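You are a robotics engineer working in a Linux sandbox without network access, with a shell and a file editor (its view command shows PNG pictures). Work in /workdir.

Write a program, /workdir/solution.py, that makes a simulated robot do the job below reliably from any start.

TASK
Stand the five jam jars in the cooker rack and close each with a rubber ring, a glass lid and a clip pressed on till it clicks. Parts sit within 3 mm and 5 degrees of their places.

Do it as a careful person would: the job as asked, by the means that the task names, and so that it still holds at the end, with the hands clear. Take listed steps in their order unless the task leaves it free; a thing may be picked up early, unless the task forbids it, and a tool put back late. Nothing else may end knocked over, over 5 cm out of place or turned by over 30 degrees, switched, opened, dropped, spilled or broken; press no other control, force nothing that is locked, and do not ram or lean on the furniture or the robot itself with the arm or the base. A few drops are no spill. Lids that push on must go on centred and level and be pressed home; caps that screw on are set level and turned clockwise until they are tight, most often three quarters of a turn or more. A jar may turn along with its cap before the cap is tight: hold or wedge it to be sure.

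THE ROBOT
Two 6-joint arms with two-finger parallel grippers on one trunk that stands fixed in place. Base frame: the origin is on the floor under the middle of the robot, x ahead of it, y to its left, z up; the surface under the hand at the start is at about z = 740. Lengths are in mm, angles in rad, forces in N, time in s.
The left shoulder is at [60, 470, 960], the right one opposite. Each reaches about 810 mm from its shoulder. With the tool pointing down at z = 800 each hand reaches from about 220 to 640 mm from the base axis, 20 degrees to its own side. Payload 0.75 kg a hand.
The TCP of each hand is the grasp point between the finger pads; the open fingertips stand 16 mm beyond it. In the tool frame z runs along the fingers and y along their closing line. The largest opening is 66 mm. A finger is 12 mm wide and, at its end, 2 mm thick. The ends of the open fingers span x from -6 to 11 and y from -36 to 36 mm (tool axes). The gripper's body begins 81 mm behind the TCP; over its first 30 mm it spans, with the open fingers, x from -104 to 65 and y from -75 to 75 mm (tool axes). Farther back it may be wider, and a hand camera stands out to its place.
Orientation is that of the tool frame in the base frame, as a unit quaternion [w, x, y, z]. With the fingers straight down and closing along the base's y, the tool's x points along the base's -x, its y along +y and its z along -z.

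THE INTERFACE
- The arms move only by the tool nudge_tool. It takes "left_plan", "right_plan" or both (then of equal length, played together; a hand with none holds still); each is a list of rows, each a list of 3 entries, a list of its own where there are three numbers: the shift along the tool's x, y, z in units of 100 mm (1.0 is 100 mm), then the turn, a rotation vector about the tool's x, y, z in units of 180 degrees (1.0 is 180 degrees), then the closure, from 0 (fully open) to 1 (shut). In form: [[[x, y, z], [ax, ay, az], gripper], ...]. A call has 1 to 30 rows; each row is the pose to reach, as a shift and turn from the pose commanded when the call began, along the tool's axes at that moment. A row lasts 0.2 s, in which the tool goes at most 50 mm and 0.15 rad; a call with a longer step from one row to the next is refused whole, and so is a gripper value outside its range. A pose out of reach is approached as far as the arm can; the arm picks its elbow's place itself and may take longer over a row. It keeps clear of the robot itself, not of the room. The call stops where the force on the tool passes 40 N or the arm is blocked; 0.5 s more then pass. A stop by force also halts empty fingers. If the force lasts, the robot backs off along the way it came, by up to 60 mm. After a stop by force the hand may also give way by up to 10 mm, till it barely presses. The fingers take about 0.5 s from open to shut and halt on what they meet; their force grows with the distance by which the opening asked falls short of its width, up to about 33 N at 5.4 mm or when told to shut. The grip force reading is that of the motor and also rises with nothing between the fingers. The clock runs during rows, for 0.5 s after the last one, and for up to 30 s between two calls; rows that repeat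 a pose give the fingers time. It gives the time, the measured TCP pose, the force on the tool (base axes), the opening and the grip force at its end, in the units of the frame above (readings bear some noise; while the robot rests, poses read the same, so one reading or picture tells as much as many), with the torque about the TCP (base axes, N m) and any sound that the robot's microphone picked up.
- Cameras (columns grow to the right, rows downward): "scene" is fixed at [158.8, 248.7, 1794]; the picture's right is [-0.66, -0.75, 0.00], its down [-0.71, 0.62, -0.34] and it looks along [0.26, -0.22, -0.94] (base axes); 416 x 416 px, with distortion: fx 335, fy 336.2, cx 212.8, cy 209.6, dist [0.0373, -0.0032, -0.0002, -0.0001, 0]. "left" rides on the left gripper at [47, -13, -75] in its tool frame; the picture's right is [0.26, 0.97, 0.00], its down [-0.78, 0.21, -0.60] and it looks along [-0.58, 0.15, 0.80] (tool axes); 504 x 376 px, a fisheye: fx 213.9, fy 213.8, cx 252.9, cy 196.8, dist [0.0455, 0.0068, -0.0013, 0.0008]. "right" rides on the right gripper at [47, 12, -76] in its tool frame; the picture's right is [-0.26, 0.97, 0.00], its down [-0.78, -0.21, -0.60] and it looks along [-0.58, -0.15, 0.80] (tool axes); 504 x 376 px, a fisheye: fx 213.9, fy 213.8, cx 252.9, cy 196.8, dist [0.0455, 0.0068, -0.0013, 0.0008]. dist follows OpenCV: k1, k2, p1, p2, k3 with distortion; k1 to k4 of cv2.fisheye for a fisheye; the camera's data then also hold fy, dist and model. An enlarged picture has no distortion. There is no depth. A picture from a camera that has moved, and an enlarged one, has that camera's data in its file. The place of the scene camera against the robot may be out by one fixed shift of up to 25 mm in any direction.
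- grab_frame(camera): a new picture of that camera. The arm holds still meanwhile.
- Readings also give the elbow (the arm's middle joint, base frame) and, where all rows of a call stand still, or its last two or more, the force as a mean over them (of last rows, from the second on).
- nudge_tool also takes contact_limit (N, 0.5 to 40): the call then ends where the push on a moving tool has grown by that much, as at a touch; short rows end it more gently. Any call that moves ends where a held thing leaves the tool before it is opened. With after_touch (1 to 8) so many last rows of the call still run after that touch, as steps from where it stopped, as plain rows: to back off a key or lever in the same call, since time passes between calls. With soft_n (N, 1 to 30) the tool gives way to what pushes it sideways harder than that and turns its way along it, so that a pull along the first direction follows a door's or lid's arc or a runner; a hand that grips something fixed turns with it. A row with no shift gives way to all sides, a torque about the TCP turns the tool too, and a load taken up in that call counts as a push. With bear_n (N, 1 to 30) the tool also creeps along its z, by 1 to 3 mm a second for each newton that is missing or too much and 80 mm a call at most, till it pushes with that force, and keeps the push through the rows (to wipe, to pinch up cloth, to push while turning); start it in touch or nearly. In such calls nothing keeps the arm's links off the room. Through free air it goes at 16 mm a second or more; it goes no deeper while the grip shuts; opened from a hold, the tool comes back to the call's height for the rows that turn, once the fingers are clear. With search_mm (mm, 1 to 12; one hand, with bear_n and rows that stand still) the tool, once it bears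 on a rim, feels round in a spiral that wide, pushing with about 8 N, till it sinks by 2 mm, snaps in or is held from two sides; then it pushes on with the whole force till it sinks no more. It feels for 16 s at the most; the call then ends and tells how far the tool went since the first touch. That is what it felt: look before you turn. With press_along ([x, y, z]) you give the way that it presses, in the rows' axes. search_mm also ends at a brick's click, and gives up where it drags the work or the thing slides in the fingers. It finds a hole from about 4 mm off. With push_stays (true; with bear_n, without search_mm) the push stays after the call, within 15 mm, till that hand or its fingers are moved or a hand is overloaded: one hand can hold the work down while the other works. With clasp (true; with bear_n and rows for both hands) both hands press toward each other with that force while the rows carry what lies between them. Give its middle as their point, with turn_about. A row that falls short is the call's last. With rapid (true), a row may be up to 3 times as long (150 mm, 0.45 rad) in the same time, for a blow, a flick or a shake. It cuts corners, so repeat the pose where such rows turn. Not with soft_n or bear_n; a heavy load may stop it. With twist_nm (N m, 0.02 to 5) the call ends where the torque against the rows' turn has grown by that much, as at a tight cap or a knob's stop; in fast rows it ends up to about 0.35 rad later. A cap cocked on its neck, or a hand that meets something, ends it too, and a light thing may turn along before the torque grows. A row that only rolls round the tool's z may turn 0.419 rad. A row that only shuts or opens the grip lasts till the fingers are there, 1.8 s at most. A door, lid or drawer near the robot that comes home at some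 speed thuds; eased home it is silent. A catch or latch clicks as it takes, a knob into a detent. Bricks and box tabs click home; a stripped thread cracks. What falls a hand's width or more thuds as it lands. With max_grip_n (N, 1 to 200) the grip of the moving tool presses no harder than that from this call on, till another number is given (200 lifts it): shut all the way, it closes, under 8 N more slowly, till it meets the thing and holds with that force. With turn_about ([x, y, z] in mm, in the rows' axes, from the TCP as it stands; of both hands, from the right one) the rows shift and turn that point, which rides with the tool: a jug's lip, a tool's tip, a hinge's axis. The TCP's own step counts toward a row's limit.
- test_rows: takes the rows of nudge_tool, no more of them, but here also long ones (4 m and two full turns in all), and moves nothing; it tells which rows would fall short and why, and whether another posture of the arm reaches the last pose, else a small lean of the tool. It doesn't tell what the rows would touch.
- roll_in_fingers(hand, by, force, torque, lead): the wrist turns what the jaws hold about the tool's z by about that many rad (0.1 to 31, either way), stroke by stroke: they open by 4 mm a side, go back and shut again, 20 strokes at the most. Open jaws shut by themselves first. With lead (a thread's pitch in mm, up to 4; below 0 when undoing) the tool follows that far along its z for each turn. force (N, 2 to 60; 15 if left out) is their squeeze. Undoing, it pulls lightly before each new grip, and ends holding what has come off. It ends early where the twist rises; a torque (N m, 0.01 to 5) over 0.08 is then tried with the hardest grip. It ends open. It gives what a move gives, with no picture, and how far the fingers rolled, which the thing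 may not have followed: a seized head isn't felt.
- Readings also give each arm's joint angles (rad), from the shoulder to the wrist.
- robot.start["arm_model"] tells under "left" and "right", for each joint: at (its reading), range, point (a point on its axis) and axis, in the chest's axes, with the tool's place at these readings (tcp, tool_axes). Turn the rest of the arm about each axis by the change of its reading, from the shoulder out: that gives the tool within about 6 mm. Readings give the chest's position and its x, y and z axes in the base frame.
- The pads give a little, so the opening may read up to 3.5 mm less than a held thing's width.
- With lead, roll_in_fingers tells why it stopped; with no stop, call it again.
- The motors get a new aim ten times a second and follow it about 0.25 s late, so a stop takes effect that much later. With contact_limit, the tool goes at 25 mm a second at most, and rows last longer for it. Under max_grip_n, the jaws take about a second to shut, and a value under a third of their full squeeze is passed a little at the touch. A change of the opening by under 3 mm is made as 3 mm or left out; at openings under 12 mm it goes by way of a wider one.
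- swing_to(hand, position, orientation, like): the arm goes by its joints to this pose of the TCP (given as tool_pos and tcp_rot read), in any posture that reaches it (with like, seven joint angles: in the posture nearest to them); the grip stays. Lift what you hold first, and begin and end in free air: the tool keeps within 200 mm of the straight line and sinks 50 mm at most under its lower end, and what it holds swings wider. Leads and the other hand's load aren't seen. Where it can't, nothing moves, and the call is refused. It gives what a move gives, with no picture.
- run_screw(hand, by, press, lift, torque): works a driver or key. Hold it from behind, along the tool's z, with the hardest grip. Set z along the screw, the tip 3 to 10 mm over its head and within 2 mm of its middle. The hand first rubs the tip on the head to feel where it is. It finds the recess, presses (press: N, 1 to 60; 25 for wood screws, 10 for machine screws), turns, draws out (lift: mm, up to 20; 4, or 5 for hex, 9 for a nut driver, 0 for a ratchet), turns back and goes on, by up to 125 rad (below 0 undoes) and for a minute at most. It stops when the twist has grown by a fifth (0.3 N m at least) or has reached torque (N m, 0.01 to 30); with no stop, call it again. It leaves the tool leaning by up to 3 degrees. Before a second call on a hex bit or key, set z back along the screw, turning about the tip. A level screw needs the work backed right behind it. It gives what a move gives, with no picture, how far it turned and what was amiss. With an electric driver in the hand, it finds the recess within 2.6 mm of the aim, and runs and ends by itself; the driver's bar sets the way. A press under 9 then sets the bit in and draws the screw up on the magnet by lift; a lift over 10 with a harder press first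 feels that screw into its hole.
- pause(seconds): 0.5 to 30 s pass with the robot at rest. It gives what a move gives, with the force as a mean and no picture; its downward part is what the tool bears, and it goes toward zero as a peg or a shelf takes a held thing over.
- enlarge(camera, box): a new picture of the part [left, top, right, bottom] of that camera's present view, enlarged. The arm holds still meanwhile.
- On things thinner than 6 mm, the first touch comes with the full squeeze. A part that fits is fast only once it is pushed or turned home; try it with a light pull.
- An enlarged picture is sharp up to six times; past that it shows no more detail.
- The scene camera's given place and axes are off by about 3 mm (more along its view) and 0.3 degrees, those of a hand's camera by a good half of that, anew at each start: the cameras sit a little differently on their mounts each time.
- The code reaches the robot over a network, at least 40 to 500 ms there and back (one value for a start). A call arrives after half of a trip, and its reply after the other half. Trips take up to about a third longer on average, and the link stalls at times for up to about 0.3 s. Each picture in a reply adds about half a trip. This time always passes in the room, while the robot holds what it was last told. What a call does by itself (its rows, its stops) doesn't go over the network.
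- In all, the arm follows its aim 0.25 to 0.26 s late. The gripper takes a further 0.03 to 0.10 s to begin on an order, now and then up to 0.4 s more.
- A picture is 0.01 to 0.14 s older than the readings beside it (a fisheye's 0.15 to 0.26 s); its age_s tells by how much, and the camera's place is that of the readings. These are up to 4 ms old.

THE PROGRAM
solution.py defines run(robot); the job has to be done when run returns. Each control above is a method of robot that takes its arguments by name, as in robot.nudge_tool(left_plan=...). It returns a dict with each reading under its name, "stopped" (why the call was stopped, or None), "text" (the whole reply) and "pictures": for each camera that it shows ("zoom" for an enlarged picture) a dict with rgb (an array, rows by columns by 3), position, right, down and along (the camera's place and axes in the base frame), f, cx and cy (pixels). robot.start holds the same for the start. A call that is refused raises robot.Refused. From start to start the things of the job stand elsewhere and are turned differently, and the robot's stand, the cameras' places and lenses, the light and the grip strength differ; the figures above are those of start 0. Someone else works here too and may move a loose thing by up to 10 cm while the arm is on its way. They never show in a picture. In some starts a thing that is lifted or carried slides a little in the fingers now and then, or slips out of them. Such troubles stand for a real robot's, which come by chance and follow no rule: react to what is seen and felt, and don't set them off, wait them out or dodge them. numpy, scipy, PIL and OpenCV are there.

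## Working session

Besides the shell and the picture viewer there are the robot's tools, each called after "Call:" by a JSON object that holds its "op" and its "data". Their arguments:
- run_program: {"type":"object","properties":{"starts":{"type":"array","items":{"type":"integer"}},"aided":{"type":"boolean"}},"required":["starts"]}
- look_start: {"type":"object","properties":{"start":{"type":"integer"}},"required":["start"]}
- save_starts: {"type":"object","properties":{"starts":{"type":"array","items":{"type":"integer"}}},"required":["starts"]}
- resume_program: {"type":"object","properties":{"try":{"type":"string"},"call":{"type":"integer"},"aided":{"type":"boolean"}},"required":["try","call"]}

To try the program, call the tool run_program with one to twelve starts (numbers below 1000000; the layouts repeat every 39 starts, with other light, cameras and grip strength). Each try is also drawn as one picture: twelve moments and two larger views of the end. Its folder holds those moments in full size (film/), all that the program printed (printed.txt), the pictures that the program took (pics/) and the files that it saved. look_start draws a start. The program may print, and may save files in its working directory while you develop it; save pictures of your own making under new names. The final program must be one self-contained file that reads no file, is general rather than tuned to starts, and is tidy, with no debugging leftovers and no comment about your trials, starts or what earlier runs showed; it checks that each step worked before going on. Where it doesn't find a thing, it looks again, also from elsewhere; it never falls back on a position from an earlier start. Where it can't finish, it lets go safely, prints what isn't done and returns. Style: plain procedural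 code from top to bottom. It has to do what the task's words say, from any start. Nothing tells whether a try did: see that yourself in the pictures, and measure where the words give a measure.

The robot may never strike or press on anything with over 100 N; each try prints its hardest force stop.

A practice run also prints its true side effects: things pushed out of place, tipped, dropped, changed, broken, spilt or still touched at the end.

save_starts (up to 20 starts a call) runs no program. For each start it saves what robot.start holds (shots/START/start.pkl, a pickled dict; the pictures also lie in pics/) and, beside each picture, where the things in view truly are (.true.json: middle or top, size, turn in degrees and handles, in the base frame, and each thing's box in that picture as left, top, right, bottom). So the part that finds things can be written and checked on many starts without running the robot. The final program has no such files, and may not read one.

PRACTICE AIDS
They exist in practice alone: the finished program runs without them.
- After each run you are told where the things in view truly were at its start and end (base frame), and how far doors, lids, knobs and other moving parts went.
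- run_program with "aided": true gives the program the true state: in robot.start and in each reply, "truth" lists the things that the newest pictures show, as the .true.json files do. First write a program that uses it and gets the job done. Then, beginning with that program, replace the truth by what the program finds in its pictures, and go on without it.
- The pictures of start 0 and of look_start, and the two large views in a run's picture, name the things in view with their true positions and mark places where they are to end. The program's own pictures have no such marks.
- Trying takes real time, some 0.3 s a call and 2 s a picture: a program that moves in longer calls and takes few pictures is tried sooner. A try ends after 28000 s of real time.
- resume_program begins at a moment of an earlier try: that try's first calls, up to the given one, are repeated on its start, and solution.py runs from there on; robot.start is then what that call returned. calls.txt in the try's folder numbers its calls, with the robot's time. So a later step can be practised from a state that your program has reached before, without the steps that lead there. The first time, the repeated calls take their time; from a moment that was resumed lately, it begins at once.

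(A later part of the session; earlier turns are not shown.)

```bash
cd /workdir && cat src/d_world.py
```

```text
# ---------------------------------------------------------------- what lies where

KINDS = ("jar", "ring", "lid", "clip")
SEAT = {"socket": PLATE, "jar": PLATE, "ring": PLATE + FLANGE, "lid": PLATE + FLANGE + 2, "clip": PLATE + FLANGE + 13.4}
STACK_TOP = (SOCKET_TOP, PLATE + 66, PLATE + 66, PLATE + 73, PLATE + 87)
RING_STAND = TABLE + 20.0
OVERHEAD = 895.0
CELL = 5.0
CELLS = plan_grid(np.array([550.0, 100.0, TABLE]), 800, CELL)
MAP = {"bare": np.zeros(CELLS.shape[:2], bool), "height": np.zeros(CELLS.shape[:2]), "room": np.zeros(CELLS.shape[:2])}
PARTS = []
STACKS = []


def cell_of(points):
    return tuple(np.moveaxis(np.clip(np.round((points - CELLS[0, 0])[..., :2] / CELL).astype(int), 0, len(CELLS) - 1), -1, 0))


def map_large_things():
    """Give a height to what hides much of the table: the rings' board is low, the card behind the rack rises steeply."""
    solid = cv2.morphologyEx(np.uint8(~MAP["bare"]), cv2.MORPH_OPEN, cv2.getStructuringElement(cv2.MORPH_ELLIPSE, (15, 15)))
    labels, board = cv2.connectedComponents(solid)[1], np.zeros(solid.shape, bool)
    for place in (part["pose"][0] for part in PARTS if part["pose"][0][2] > TABLE + 10):
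        board |= (solid > 0) & (labels == labels[cell_of(place)]) & (apart(CELLS, place) < 120)
    ahead = CELLS - RACK["centre"]
    card = (solid > 0) & ~board & (ahead[..., 0] > 125) & (abs(ahead[..., 1]) < 380)
    rise = np.minimum(3 * CELL * cv2.distanceTransform(solid, cv2.DIST_L2, 5), 260)
    MAP["height"] = np.maximum(cv2.dilate(card * (TABLE + rise), np.ones((5, 5))), board * (TABLE + 10))
    MAP["room"] = CELL * cv2.distanceTransform(1 - solid, cv2.DIST_L2, 5)


def middle_of(part):
    return placed(part["pose"], [-7.0 * (part["kind"] == "clip"), 0, 0])


def forget(part):
    PARTS[:] = [other for other in PARTS if other is not part]


def parts_at(stack):
    return [part for part in PARTS if apart(part["pose"][0], stack["place"]) < 35]


def obstacles(without=None):
    """Upright cylinders round the rack and the parts, as rows of x, y, radius and top, without those at a given place."""
    rows = [(*RACK["centre"][:2], PLATE_RADIUS, PLATE)] + [(*place[:2], 15, PLATE + 35) for place in on_rack(HANDLES)]
    rows += [(*stack["place"][:2], 30, STACK_TOP[stack["done"]]) for stack in STACKS]
    rows += [(*middle_of(part)[:2], 36 if part["kind"] == "clip" else 28, part["pose"][0][2] + HEIGHT[part["kind"]]) for part in PARTS]
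    return np.array([row for row in np.array(rows) if without is None or row[2] > 40 or apart(row, without) > 15])


def hand_points(gap):
    """Points on the fingers and on the gripper's body, in the tool frame."""
    rail = [(x, y, -81) for x in (-25, 25) for y in np.linspace(-75, 75, 7)]
    camera = [(x, y, z) for x, z in ((45, -75), (65, -75), (65, -111), (55, -150)) for y in (-38, -13, 13, 38)]
    block = [(x, y, z) for x, z in ((-55, -81), (-80, -81), (-104, -81), (-104, -111), (-55, -150)) for y in (-30, 0, 30)]
    return np.vstack([finger_points(gap), rail, camera, block])


def clearance(poses, points, cylinders):
    """For each of many tool poses, the least distance of the tool's points from the things on the table."""
    world = poses[0][:, None] + points @ undone(poses[1])
    ground = np.maximum(MAP["height"][cell_of(world)], TABLE - 0.5)
    least = world[..., 2] - ground + 25 * ((ground < RING_STAND) & (world[..., 2] > ground))
    for cylinder in cylinders[apart(cylinders[:, None], poses[0]).min(1) < 290]:
        least = np.minimum(least, np.maximum(apart(world, cylinder) - cylinder[2], world[..., 2] - cylinder[3]))
    return least.min(1)


def overhead(hand, pose):
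    """The pose lifted over all that stands on the table, and drawn in a little where the arm is stretched."""
    rise = np.maximum(OVERHEAD - pose[0][..., 2:], 0)
    outward = (pose[0] - HAND * pose[1][..., 2] - shoulder(hand)) * [1, 1, 0]
    reach = np.linalg.norm(outward, axis=-1, keepdims=True)
    return pose[0] + rise * (UP - np.clip((reach - 540) / 300, 0, 0.15) * outward / reach), pose[1]


def travel(robot, hand, goal, like=None):
    """Rise, swing over everything and come down to a pose; False if the move was stopped."""
    arm = ARM[hand]
    if true_pose(hand)[0][2] < OVERHEAD - 15 and not follow(robot, hand, [overhead(hand, true_pose(hand))], 20):
        return False
    end = joints_to_reach(hand, overhead(hand, goal), joints_to_reach(hand, goal) if like is None else like)
    points = np.vstack([hand_points(66), arm["load"]])
    for rise in np.arange(0, 0.65, 0.1):
        middle = (arm["q"] + end) / 2 + rise * np.array([0, -1, 0.5, 0, 0, 0])
        path = np.vstack([np.linspace(arm["q"], middle, 12), np.linspace(middle, end, 12)])
        room = clearance(tool_at(hand, path.T, arm["faults"]), points, obstacles())
        if room.min() > min(40, room[0] - 3, room[-1] - 3):
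            break
    if (rise > 0 and not swing(robot, hand, middle)) or not swing(robot, hand, end):
        return False
    return goal[0][2] > OVERHEAD or follow(robot, hand, [goal], 20)


def park(robot, hand):
    if not ARM[hand]["parked"]:
        pose = np.array([260.0, -560.0 * SIDE[hand], 1010.0]), aim(-0.3 * SIDE[hand], 0.1)
        ARM[hand]["parked"] = travel(robot, hand, pose) if STACKS else swing(robot, hand, joints_to_reach(hand, pose))


def make_way_for(robot, hand):
    park(robot, "left" if hand == "right" else "right")


def look_over(robot, centre, distance=330, swivel=0.0, radius=145):
    """A picture of a patch of the table from high above, or None where neither hand gets one."""
    for hand in sorted(SIDE, key=lambda hand: apart(centre, shoulder(hand))):
        pose = vantage(hand, centre, distance, swivel, lean=0.15 if centre[0] < 700 else 0.5, high=0.5)
        if pose is not None and pose[0][2] > OVERHEAD - 15:
            make_way_for(robot, hand)
            if travel(robot, hand, pose):
                return look(robot, hand, circle(centre + 10 * UP, radius))
    return None


def note_parts(view, centre):
    """Add the loose parts that a picture shows; of two sightings at one place the better one counts."""
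    for kind, height in (("jar", TABLE), ("lid", TABLE), ("clip", TABLE), ("ring", RING_STAND), ("ring", TABLE)):
        for quality, pose in spot(view, kind, at_height(centre, height), 170, 6):
            if kind == "ring":
                pose = tab_turned(view, pose) or pose
            part = dict(kind=kind, pose=pose, quality=quality)
            rivals = [other for other in PARTS if apart(middle_of(other), middle_of(part)) < 45]
            if (quality > (0.7 if kind == "clip" else 0.6) and apart(pose[0], RACK["centre"]) > PLATE_RADIUS + 15
                    and all(quality > other["quality"] for other in rivals)):
                for rival in rivals:
                    forget(rival)
                PARTS.append(part)


def missing(kind):
    """How many parts of a kind are neither in the rack nor seen."""
    return sum(stack["done"] <= KINDS.index(kind) for stack in STACKS) - sum(part["kind"] == kind for part in PARTS)


def patches(shift=0.0):
    """Middles of overlapping patches that cover the table, in an order that keeps the way short."""
    return [np.array([x + shift, y + shift, TABLE]) for k, y in enumerate(range(630, -451, -180)) for x in (330, 520, 710)[::1 - k % 2 * 2]]


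def survey(robot, centres, swivel=0.0, wanted=None):
    """Look over these patches, or only till no part of the wanted kinds is missing."""
    for centre in centres:
        if wanted and all(missing(kind) <= 0 for kind in wanted):
            break
        view = look_over(robot, centre, swivel=swivel)
        if view is not None:
            MAP["bare"] |= is_table(sample(log_colours(view, 1.5), project(view, CELLS))) & (apart(CELLS, centre) < 260)
            note_parts(view, centre)
            if wanted:
                drop_false_parts()


def drop_false_parts():
    """Forget what lies on the card, and the weakest sightings where there are too many."""
    PARTS[:] = sorted((part for part in PARTS if MAP["height"][cell_of(part["pose"][0])] < TABLE + 20), key=lambda part: part["quality"])
    for part in PARTS[:]:
        if missing(part["kind"]) < 0:
            forget(part)


def follow_rack(view):
    """Shift the rack and its stacks to where a picture from above shows its holes, if that is elsewhere."""
    match = match_holes(view, RACK["centre"], 150, RACK["yaw"] + np.radians(np.arange(-36, 36, 4)))
    if match is None:
        return
    holes, seen = match[0] - match[0].mean(0), match[1] - match[1].mean(0)
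    yaw = np.arctan2(np.cross(holes, seen)[:, 2].sum(), (holes * seen).sum())
    centre = (match[1] - match[0] @ rot_z(yaw).T).mean(0)
    say("rack seen", centre - RACK["centre"], np.degrees(wrap(yaw - RACK["yaw"])))  #dev
    if apart(centre, RACK["centre"]) + 76 * abs(wrap(yaw - RACK["yaw"])) > 3:
        for stack in STACKS:
            stack.update(place=centre + rot_z(yaw - RACK["yaw"]) @ (stack["place"] - RACK["centre"]), tab=stack["tab"] + yaw - RACK["yaw"])
        RACK.update(centre=centre, yaw=yaw)
```

```bash
cd /workdir && cat src/e_plan.py
```

```text
# ---------------------------------------------------------------- choosing a hand, a hold and a way

YAWS = np.radians(np.arange(0, 360, 15))
SUMS = (np.arange(24)[:, None] + np.arange(24)) % 24
LEANS = ((8, 0.3), (20, 0.0), (32, 0.2), (43, 0.6), (53, 1.5))
TIP_HEIGHT = {"jar": 48.0, "lid": 2.0, "clip": 7.0}
FINGERTIP = np.array([[-1.35, 0, 16], [9, 0, 16]])
HOVER = 45.0
RELAY_COST = 3.0
ASTRIDE = np.array([7.0, 0, 0]), rot_y(-np.pi / 2)


def tips_at(point, axes):
    """The tool pose with these axes whose fingertips stand on both sides of a point and reach down to its height."""
    place = point - axes @ [3.85 - 4.1 * np.clip(axes[2, 0] / 0.48, -1, 1), 0, 16]
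    return place + (point[2] - placed((place, axes), FINGERTIP)[:, 2].min()) * UP, axes


def by_the_tab(lean, depth):
    """A hold on the edges of a ring's tab, with the fingers just clear of the ring and reaching this far below it."""
    axes = aim(np.pi, np.radians(lean))
    out = 29.5 + max(0, 7 * np.tan(np.radians(20 - lean)))
    return np.array([out, 0, (33 - out) * np.tan(np.radians(lean)) - depth]) - axes @ FINGERTIP[0], axes


def holds_of(kind):
    """Ways to hold a part, as (tool pose in its frame, opening beforehand, cost).

    A ring stays round only when held by its tab.
    A lying clip is taken across its legs to be stood on a jar, and pinched by its wall to be moved on the table.
    """
    if kind == "ring":
        return [(by_the_tab(lean, 4), 26, cost) for lean, cost in LEANS] + [(by_the_tab(3, -0.4), 26, 4.0)]
    if kind != "clip":
        return [(tips_at(TIP_HEIGHT[kind] * UP, aim(0.0, np.radians(lean))), 66, cost) for lean, cost in LEANS]
    axes = aim(0.0, np.radians(-40))
    holds = [((np.array([-6.0, 0, 6]) - axes @ FINGERTIP.mean(0), axes), 66, 0.0)]
    for a, b in ((CLIP_LINE[k], CLIP_LINE[k + 1]) for k in (2, 4, 5, 6, 8)):
        for azimuth in heading(b - a) + np.array([0, np.pi]):
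            holds += [(tips_at(at_height((a + b) / 2, TIP_HEIGHT[kind]), aim(azimuth, np.radians(lean))), 18, cost + 0.3) for lean, cost in LEANS[1:]]
    return holds


def reach_cost(hand, poses):
    """How awkward it is for the arm to come down to each pose; infinite where it cannot."""
    q = joints_to_reach(hand, poses, rounds=2)
    margin = joint_margin(q) - 0.03
    for higher in (raised(poses, HOVER), overhead(hand, poses)):
        there = joints_to_reach(hand, higher, q, rounds=2)
        margin = np.where((joint_margin(there) > 0) & (abs(there - q)[[3, 5]].max(0) < 0.9), margin, -1)
    return np.where(margin > 0, 3 * np.exp(-margin / 0.08) + 0.3 * q[3] ** 2 + 0.03 * q[5] ** 2, np.inf)


def strain(kind, frames, cylinders, count=None):
    """Costs by hand, hold and frame of having the tool at a part that lies in each of these frames."""
    costs = []
    for hold, gap, cost in holds_of(kind)[:count]:
        poses = composed(frames, hold)
        room = clearance(poses, hand_points(gap), cylinders) - 2
        if gap < 66:
            room = np.minimum(room, clearance(raised(poses, HOVER), finger_points(66), cylinders))
        costs.append([np.where(room > 0, cost + 4 * np.exp(-room / 5), np.inf) + reach_cost(hand, poses) for hand in SIDE])
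    return np.swapaxes(costs, 0, 1)


def turned_round(pose, frame=LEVEL):
    """A frame at each yaw about a pose's upright."""
    return composed(composed(pose, (0 * UP, rot_z(YAWS))), frame)


def seat_of(kind, stack):
    """The frames, by yaw, that a part may have on a stack."""
    return turned_round((at_height(stack["place"], SEAT[kind]), np.eye(3)), ASTRIDE if kind == "clip" else LEVEL)


def tab_cost(angle):
    """The cost of a clip whose legs stand square to this angle from a ring's tab."""
    gap = np.degrees(np.arcsin(abs(np.cos(angle))))
    return np.where(gap < 32, np.inf, 0.5 * (gap < 48))


def seat_costs(kind, stack):
    """Costs by hand, hold, the hold's turn about the part, and yaw of putting a part on a stack."""
    if kind == "clip":
        costs = np.full((2, len(holds_of(kind)), 24), np.inf)
        costs[:, :1] = strain(kind, seat_of(kind, stack), obstacles(stack["place"]), 1)
        return costs[..., SUMS] + tab_cost(YAWS - stack["tab"])
    costs = strain(kind, seat_of(kind, stack), obstacles(stack["place"]))[..., SUMS]
    if kind == "ring":
        for_clip = strain("clip", seat_of("clip", stack), obstacles(stack["place"]), 1)[:, 0, SUMS] + tab_cost(YAWS)[:, None]
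        for_clip = np.minimum(for_clip.min(1), 8).sum(0)
        costs += for_clip - for_clip.min()
    return costs


def turn_costs(kind):
    """The cost of each turn of a hold about the part: glass can be taken from any side, a ring or a clip cannot."""
    return np.where((YAWS == 0) | (kind in ("jar", "lid")), 0, np.inf)


def free_spots():
    """Places on the bare table near the robot, well clear of everything."""
    spots, cylinders = CELLS[::4, ::4][MAP["room"][::4, ::4] > 44], obstacles()
    spots = spots[((apart(spots[:, None], cylinders) - cylinders[:, 2]).min(1) > 46) & (spots[:, 0] < 520) & (abs(spots[:, 1]) < 420)]
    chosen = []
    for place in sorted(spots, key=lambda place: abs(place[1]) + 0.5 * abs(place[0] - 330)):
        if all(apart(place, other) > 25 + len(chosen) for other in chosen):
            chosen.append(place)
    return chosen


def cheapest(kind, parts, picks, ends, tries=0):
    """The cheapest move of one of the parts to one of the ends, each given as (costs, frames, stack); varied after many tries."""
    totals = np.array(picks)[:, None] + np.array([costs.min(-1) for costs, _, _ in ends]) + turn_costs(kind)
    totals += np.random.default_rng(tries).uniform(0, max(0, tries - 3), (len(parts), 1) + totals.shape[2:4] + (1,))
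    p, e, h, f, o = np.unravel_index(totals.argmin(), totals.shape)
    costs, frames, stack = ends[e]
    hold, gap, _ = holds_of(kind)[f]
    y = costs[h, f, o].argmin()
    return dict(cost=totals.min(), part=parts[p], kind=kind, hand=list(SIDE)[h], gap=gap, stack=stack,
                hold=composed((0 * UP, rot_z(YAWS[o])), hold), end=(frames[0][y], frames[1][y]))


def plan_move(parts, stack, directly=True):
    """The next move that brings one of the parts to a stack: directly, or to a place from where that goes well.

    Such a place is a free spot on the table or, for a ring, another open jar.
    """
    kind = parts[0]["kind"]
    picks = [strain(kind, turned_round(part["pose"]), obstacles(part["pose"][0])) for part in parts]
    seat = seat_costs(kind, stack)
    ends = [(seat if directly else seat + np.inf, seat_of(kind, stack), stack)]
    if seat.min() < np.inf and cheapest(kind, parts, picks, ends)["cost"] > RELAY_COST + 1:
        onward = (seat.min(-1) + turn_costs(kind))[..., None]
        jars = [other for other in STACKS if other["done"] == 1 and other is not stack and not parts_at(other)]
        for place, other in [(at_height(jar["place"], SEAT[kind]), jar) for jar in jars] if kind == "ring" else [(p, None) for p in free_spots()]:
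            frames = turned_round((place, np.eye(3)))
            costs = strain(kind, frames, obstacles(place))[..., SUMS]
            worth = np.minimum((costs + onward).min((0, 1, 2)), seat.min() + 10)
            ends.append((costs + worth + RELAY_COST, frames, other))
    move = cheapest(kind, parts, picks, ends, stack["tries"])
    return move if move["cost"] < np.inf else None


def in_the_racks_lee(part):
    """Whether a part will be much harder to take once the rack is full."""
    rack = obstacles()[:3 + len(STACKS)]
    full = np.vstack([rack, [(*stack["place"][:2], 30, STACK_TOP[-1]) for stack in STACKS]])
    now, later = ((strain(part["kind"], turned_round(part["pose"]), cylinders) + turn_costs(part["kind"])).min() for cylinders in (rack, full))
    return later > now + RELAY_COST
```

```bash
cd /workdir && cat src/f_job.py
```

```text
# ---------------------------------------------------------------- taking and putting

UNDER = {"jar": "socket", "ring": "jar", "lid": "ring", "clip": "lid"}
WIDTH = {"jar": 55, "ring": 12, "lid": 55, "clip": 61}
ENTRY = {"jar": 19, "ring": 9, "lid": 8, "clip": 29}
STIFFNESS = np.array([330, 330, 330, 100, 140, 40])


def lowest_tip(pose):
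    return placed(pose, FINGERTIP)[:, 2].min()


def angle_between(a, b):
    return np.linalg.norm(turn_vector(a[1] @ b[1].T))


def sight(robot, hand, kind, near):
    """The pose of a part from close by, or None if it is not about where it should be."""
    view = look(robot, hand, np.vstack([circle(near[0], 52), circle(near[0] + HEIGHT[kind] * UP, 52)]), 2)
    return locate(view, kind, near)


def in_hand(view, kind, held):
    """A held part's pose in the tool frame as the picture shows it, or None; it may have slid or swung between the pads."""
    tool, pads = tool_of(view, view["hand"]), (FINGERTIP.mean(0), np.eye(3))
    between = composed(inverted(pads), held)
    points, along = solid_outline(kind, placed(inverted(composed(tool, held)), view["place"]))
    outline = placed(between, points), along @ between[1].T
    (near, fair), (far, better) = (fit_outline(view, outline, composed(tool, pads), spread)
                                   for spread in ([1.5, 2.5, 1.5, 0.03, 0.04, 0.04], [6, 3, 6, 0.04, 0.35, 0.04]))
    note(view, "held", kind, composed(near, between), fair, composed(tool, held))  #dev
    if better > fair + 0.03: note(view, "  HELD WIDE", kind, composed(far, between), better, composed(tool, held))  #dev
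    if max(fair, better) < 0.55:
        return None
    return composed(inverted(tool), composed(far if better > fair + 0.03 else near, between))


def is_gripping(move):
    gap = ARM[move["hand"]]["gap"]
    return abs(gap - WIDTH[move["kind"]]) < 3 if move["gap"] > 20 else gap < 4


def let_go(robot, move):
    """Open the fingers, lift them clear and open them all the way."""
    hand = move["hand"]
    set_gap(robot, hand, move["gap"])
    ARM[hand]["load"] = np.zeros((0, 3))
    if true_pose(hand)[0][2] < OVERHEAD - 30:
        follow(robot, hand, [raised(true_pose(hand), HOVER)], 10)
    if move["gap"] < 66:
        set_gap(robot, hand, 66)


def take(robot, move):
    """Shut the fingers on a part; gives its pose in the tool frame, or None with the hand open and clear."""
    hand, kind, part = move["hand"], move["kind"], move["part"]
    planned = composed(part["pose"], move["hold"])
    make_way_for(robot, hand)
    if not travel(robot, hand, raised(planned, HOVER), joints_to_reach(hand, planned)):
        return None
    pose = sight(robot, hand, kind, part["pose"])
    if pose is None:
        forget(part)
        return None
    part["pose"], goal = pose, composed(pose, move["hold"])
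    if apart(goal[0], planned[0]) > 10 or angle_between(goal, planned) > 0.25:
        return None
    if move["gap"] < 66:
        set_gap(robot, hand, move["gap"])
    entry = pose[0][2] + min(HEIGHT[kind], FLANGE) + 3 - lowest_tip(goal)
    if lower(robot, hand, goal, entry, FINGERTIP.mean(0)):
        set_gap(robot, hand, 0)
        say("grip", kind, ARM[hand]["gap"], "miss", true_pose(hand)[0] - goal[0], "F", ARM[hand]["force"])  #dev
        if is_gripping(move):
            return composed(inverted(true_pose(hand)), pose)
    say("NOT GRIPPED", true_pose(hand)[0] - goal[0], "F", ARM[hand]["force"])  #dev
    let_go(robot, move)
    return None


def has_snapped():
    return any("snap" in sound or "click" in sound for sound in HEARD)


def press(robot, hand, point):
    """Push straight down through a point of the tool, harder and harder till something snaps; then ease off."""
    arm = ARM[hand]
    heights = composed(tool_at(hand, arm["q"][:, None] + 1e-4 * np.eye(6, 7), arm["faults"]), (point, np.eye(3)))[0][:, 2]
    torques = (heights[6] - heights[:6]) / 0.1
    start = joints_for(hand, arm["sent"], arm["q"])
    p0 = true_pose(hand)  #dev
    for force in range(6, 48, 4):
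        if has_snapped() or send(robot, hand, [tool_at(hand, start + force * torques / STIFFNESS)] * 3)["stopped"]:
            break
        if has_snapped() or force > 40: say("press", force, "F", arm["force"], "moved", placed(true_pose(hand), point) - placed(p0, point), np.degrees(angle_between(p0, true_pose(hand))), HEARD)  #dev
    rest = tool_at(hand, arm["q"] + lag_for(hand, arm["q"], 0))
    send(robot, hand, [blend(arm["sent"], rest, part) for part in (0.35, 0.7, 1, 1)])
    return has_snapped()


def put(robot, move, held):
    """Bring a held part down at its end, and press a clip home; gives the part's pose there, or None."""
    hand, kind, stack, end = move["hand"], move["kind"], move["stack"], move["end"]
    entry, goal = ENTRY[kind] if stack else 6, composed(end, inverted(held))
    room = clearance((goal[0][None], goal[1][None]), hand_points(move["gap"]), obstacles(end[0]))[0]
    say("room", room, joint_margin(joints_to_reach(hand, goal)))  #dev
    if room < -1.5 or joint_margin(joints_to_reach(hand, goal)) < -0.01:
        return None
    if not travel(robot, hand, raised(goal, entry + 27), joints_to_reach(hand, goal)):
        return None
    below = at_height(end[0], SEAT[UNDER[kind]]), np.eye(3)
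    points = placed(composed(true_pose(hand), held), outline_of(kind)[0])
    view = look(robot, hand, np.vstack([points, placed(below, outline_of(UNDER[kind])[0])]) if stack else points, 20)
    held = in_hand(view, kind, held)
    if held is None:
        return None
    if stack:
        seen, quality = fit_outline(view, outline_of(UNDER[kind]), below, [4, 4, 1.5 * (kind != "jar"), 0, 0, 0])
        note(view, "under", UNDER[kind], seen, quality, below)  #dev
        if quality < 0.5:
            return None
        end = end[0] + seen[0] - below[0], end[1]
    goal, point = composed(end, inverted(held)), placed(held, [-15, 0, 7] if kind == "clip" else 0 * UP)
    HEARD.clear()
    down = lower(robot, hand, raised(goal, max(-1.0, TABLE - lowest_tip(goal))), entry, point)
    say("down", down, "miss", placed(true_pose(hand), point) - placed(goal, point), "F", ARM[hand]["force"])  #dev
    return end if down and (kind != "clip" or not stack or press(robot, hand, point)) else None


def is_seated(pose, end):
    return abs(pose[0][2] - end[0][2]) < 2 and apart(pose[0], end[0]) < 3.5 and pose[1][2, 2] > np.cos(0.06)


def carry_out(robot, move):
    """Make one move and look at the result; False if it did not work. A part that will not go on is put back."""
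    hand, kind, part = move["hand"], move["kind"], move["part"]
    TAG[0] = kind  #dev
    say("MOVE", kind, hand, round(np.degrees(np.arcsin(-move["hold"][1][2, 0]))), move["gap"], move["cost"], part["pose"][0], "->", move["end"][0], "seat" if move["stack"] else "relay")  #dev
    held, end = take(robot, move), None
    if held is None:
        return False
    forget(part)
    taken_at = true_pose(hand)
    ARM[hand]["load"] = placed(held, circle(0 * UP, 34, 8))
    for _ in range(3):
        if true_pose(hand)[0][2] < OVERHEAD - 30:
            follow(robot, hand, [raised(true_pose(hand), 32)], 8)
        if is_gripping(move):
            held = in_hand(look(robot, hand, placed(composed(true_pose(hand), held), outline_of(kind)[0]), 25), kind, held)
        end = put(robot, move, held) if held is not None and is_gripping(move) else None
        if end is not None or held is None or not is_gripping(move):
            break
    if end is None:
        say("PUT FAILED", is_gripping(move))  #dev
        if is_gripping(move) and travel(robot, hand, raised(taken_at, HOVER), joints_to_reach(hand, taken_at)):
            lower(robot, hand, raised(taken_at, 1), 10, FINGERTIP.mean(0))
            PARTS.append(part)
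        let_go(robot, move)
        return False
    let_go(robot, move)
    snapped = kind == "clip" and move["stack"] is not None
    if snapped: view = look(robot, hand, placed(end, outline_of(kind)[0]), 35); note(view, "left", kind, *fit_part(view, kind, end, [3, 3, 3, .1, .1, .1]), end); lid = end[0] - 11.4 * UP, np.eye(3); note(view, "  on", "lid", *fit_part(view, "lid", lid, [3, 3, 3, 0, 0, 0]), lid)  #dev
    pose = end if snapped else sight(robot, hand, kind, end)
    if pose is not None:
        PARTS.append(dict(kind=kind, pose=pose, quality=1.0, seated=snapped or is_seated(pose, end)))
    return pose is not None


# ---------------------------------------------------------------- the job

def get_bearings(robot):
    """Find the rack and learn on it how both arms and their fingers differ from their readings."""
    park(robot, "right")
    park(robot, "left")
    first = find_rack(robot)
    if first is None:
        return False
    for hand in sorted(SIDE, key=lambda hand: hand != first):
        calibrated = calibrate(robot, hand)
        park(robot, hand)
        say("calibrated", hand, len(ARM[hand]["located"]))  #dev
        if not calibrated:
            return False
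        measure_fingers(robot, hand)
    find_handles(ARM["left"]["views"] + ARM["right"]["views"])
    STACKS[:] = [dict(place=place, done=0, tab=0.0, tries=0) for place in on_rack(SOCKETS)]
    return True


def search(robot, kinds):
    """Go over the table from new vantages for as long as a part of these kinds is missing."""
    for shift, swivel in ((0, 0.0), (80, 0.5), (-60, -0.5)):
        survey(robot, patches(shift), swivel, kinds)


def look_again(robot, move):
    """After a move has failed: see whether the rack has shifted, what stands on it, and where a lost part lies."""
    kind, stack = move["kind"], move["stack"]
    TAG[0] = "again"  #dev
    survey(robot, [at_height(place, TABLE) for place in (move["part"]["pose"][0], true_pose(move["hand"])[0])], 0.0, [kind])
    view = look_over(robot, RACK["centre"], radius=200) if stack else None
    if view is None:
        return
    follow_rack(view)
    if kind != "clip" and not parts_at(stack):
        seat = at_height(stack["place"], SEAT[kind]), np.eye(3)
        pose = locate(view, kind, seat)
        if pose is not None:
            PARTS.append(dict(kind=kind, pose=pose, quality=1.0, seated=is_seated(pose, seat)))
    note_parts(view, RACK["centre"])


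def work_on(robot, stack):
    """Take one step toward the next part of a stack."""
    kind = KINDS[stack["done"]]
    for part in parts_at(stack):
        if part.get("seated"):
            forget(part)
            stack.update(done=stack["done"] + 1, tries=0, place=at_height(part["pose"][0], PLATE) if kind != "clip" else stack["place"])
            if kind == "ring":
                stack["tab"] = heading(part["pose"][1][:, 0])
            return
    stack["tries"] += 1
    if not any(part["kind"] == kind for part in PARTS):
        search(robot, [kind])
    parts = parts_at(stack) or [part for part in PARTS if part["kind"] == kind]
    move = plan_move(parts, stack) if parts else None
    if move is None:
        say("NO MOVE", kind, [part["pose"][0] for part in parts])  #dev
        stack["tries"] += 3
    elif not carry_out(robot, move):
        look_again(robot, move)


def fill_rack(robot):
    """All jars, then all rings, lids and clips; each time first the stack farthest from the side they come from."""
    for part in PARTS[:]:
        move = plan_move([part], STACKS[0], directly=False) if in_the_racks_lee(part) else None
        if move is not None and not carry_out(robot, move):
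            look_again(robot, move)
    while unfinished := [stack for stack in STACKS if stack["done"] < len(KINDS) and stack["tries"] < 9]:
        if len({stack["done"] for stack in STACKS}) == 1 and not any(stack["tries"] for stack in STACKS): keep()  #dev
        work_on(robot, min(unfinished, key=lambda stack: (stack["done"], stack["place"][1] * (-1 if stack["done"] in (1, 2) else 1) - stack["place"][0])))


def run(robot):
    set_up_arms(robot)
    if get_bearings(robot):
        TAG[0] = "survey"  #dev
        survey(robot, patches())
        map_large_things()
        drop_false_parts()
        say("missing", [missing(kind) for kind in KINDS], RACK)  #dev
        search(robot, KINDS)
        keep()  #dev
        fill_rack(robot)
    else:
        print("Not done: the cooker rack could not be found and measured, so nothing was moved.")
    for hand in SIDE:
        park(robot, hand)
    for stack in STACKS:
        if stack["done"] < len(KINDS):
            print("Not done: the place near x %.0f, y %.0f lacks its %s." % (*stack["place"][:2], ", ".join(KINDS[stack["done"]:])))
```

View /workdir/start0/pics/000_scene.png

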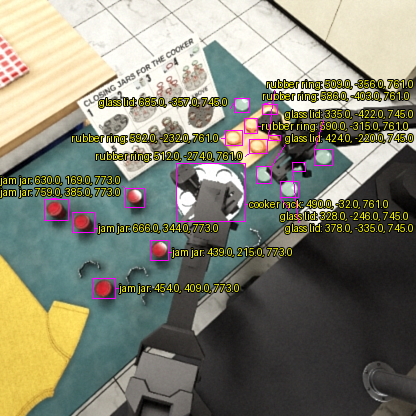

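```bash
cd /workdir && ls runs | tail -20 && cat t25.py && cat t14.py && cat t15.py && cat show.py && cat t19.py
```

```text
018_start1
018_start2
018_start3
018_start4
018_start5
018_start6
018_start7
018_start8
018_start9
019_start6
020_start6
021_start6
022_start6
023_start0
023_start1
023_start2
023_start4
023_start5
023_start6
024_start4
import pickle,sys,time
from sol import *
np.set_printoptions(precision=1,suppress=True,linewidth=200)
R=pickle.load(open('heldviews.pkl','rb'))
for kind in sys.argv[1:]:
  for s,k,view,held,first in R:
    if k!=kind or (kind in('jar','lid') and view['call']>600): continue
    ARM[view['hand']]=dict(mount=view['mount'])
    tool, pads = view['tool'], (FINGERTIP.mean(0)-4*UP, np.eye(3))
    between = composed(inverted(pads), held); E=composed(tool,held); P=composed(tool, pads)
    points, along = solid_outline(kind, placed(inverted(E), view["place"]))
    outline = placed(between, points), along @ between[1].T
    F=[]
    for x,z,p in [(0,0,0)]+[(x,z,p) for x in (-4,0,4) for z in (0,5) for p in (-.25,0,.25) if (x,z,p)!=(0,0,0)]:
        f,q=fit_outline(view, outline, moved(P,np.array([x,0,z,0,p,0])), [2.5, 2, 2.5, 0.02, 0.12 if F else 0.03, 0.04])
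        d=composed(inverted(P),f); dv=turn_vector(d[1])
        F.append((q-0.008*np.linalg.norm(d[0])-0.1*abs(dv[1])-0.04*bool(F),q,d[0],np.degrees(dv),composed(f,between)[0]-E[0]))
    b=max(F,key=lambda f:f[0]); second=sorted(F[1:],key=lambda f:-f[0])[0]
    print(s,view['call'],kind,'%.2f'%F[0][1],'| %+.2f'%(second[0]-F[0][0]),*(['q %.2f'%b[1],*b[2:]] if b is not F[0] else []))
import pickle,sys,glob
from sol import *
from lib0 import *
from t12 import plan_picture
def state(d,k=0):
    a,r,p,st,m,n=pickle.load(open(sorted(glob.glob(d+'/state_*.pkl'),key=lambda f:int(f.split('_')[-1][:-4]))[k],'rb')); ARM.update(a); RACK.update(r); PARTS[:]=p; STACKS[:]=st; MAP.update(m); return n
if __name__=='__main__':
  ims=[]
  for d in sys.argv[1:]:
    d='runs/'+d; state(d); ims.append(plan_picture([v for v in pickle.load(open(d+'/views.pkl','rb')) if v['tag']=='survey']))
    print(d,[(p['kind'],p['pose'][0].round(),round(p['quality'],2)) for p in PARTS if p['quality']<.75])
  sheet(ims,'a',2)
import pickle,sys,glob,time
from sol import *
from t14 import state
def show(m):
    t=composed(m['end'],m['hold']); return f"{m['hand'][0].upper()}{np.degrees(np.arcsin(-m['hold'][1][2,0])):.0f}{'p' if m['gap']<60 else ''}:{m['cost']:.1f}"+('' if m['stack'] else f">({m['end'][0][0]:.0f},{m['end'][0][1]:.0f})")
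for d in sys.argv[1:]:
    state('runs/'+d); drop_false_parts(); print(d,len(free_spots())); STACKS.sort(key=lambda s:-s['place'][0]); [st.update(tab=0) for st in STACKS]
    for p in PARTS:
        if in_the_racks_lee(p): m=plan_move([p],STACKS[-1],False); print('   lee',p['kind'],p['pose'][0],m and show(m)); p['pose']=m['end'] if m else p['pose']
    for kind in KINDS:
        out=[]; t=time.time()
        for st in STACKS:
            for _ in range(3):
                m=plan_move([p for p in PARTS if p['kind']==kind],st)
                if m is None: out.append('NONE'); break
                out.append(show(m))
                if m['stack']:
                    forget(m['part']); st['done']+=1
                    if kind=='ring': st['tab']=heading(m['end'][1][:,0])
                    break
                m['part']['pose']=m['end']
            out.append('|'); st.setdefault('tab',0)
        print('  ',kind,' '.join(out),f'{time.time()-t:.0f}s',flush=True)
import pickle,sys
from sol import *
from lib0 import *
run=lastrun() if sys.argv[1]=='-' else 'runs/'+sys.argv[1]
V=pickle.load(open(run+'/views.pkl','rb')); ims=[]
sel=[v for c in sys.argv[4:] for v in V if (int(c.split(':')[0])<=v['call']<=int(c.split(':')[-1]))]
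for v in sel:
    im=v['rgb'].copy()
    for kind,pose in v.get('fits',[]):
        for p in project(v,placed(pose,solid_outline(kind,(v["place"]-pose[0])@pose[1])[0][::3])): cv2.circle(im,tuple(np.int32(np.clip(p,-9,999).round())),1,(0,0,255),-1)
    cv2.putText(im,f"{v['call']} {v['tag']}",(5,22),0,.7,(255,255,0),2); ims.append(im)
sheet(ims,'a',int(sys.argv[2]),int(sys.argv[3]))
import pickle,sys,numpy as np
np.set_printoptions(precision=2,suppress=True,linewidth=200)
L=pickle.load(open(f'runs/{sys.argv[1]}/log.pkl','rb')); a,b=int(sys.argv[2]),int(sys.argv[3])
for e in L:
    if a<=e['call']<=b:
        r=e['rep']
        for h in e['hands']:
            print(e['call'],e['n'][:5],h[0],np.round(r[h+'_tool_pos']),np.delete(r[h+'_joint angles'],2),'cmd',e['cmd'][-1] if 'cmd' in e else '', 'F',np.round(r[h+'_force']),r[h+'_finger_gap'])
```

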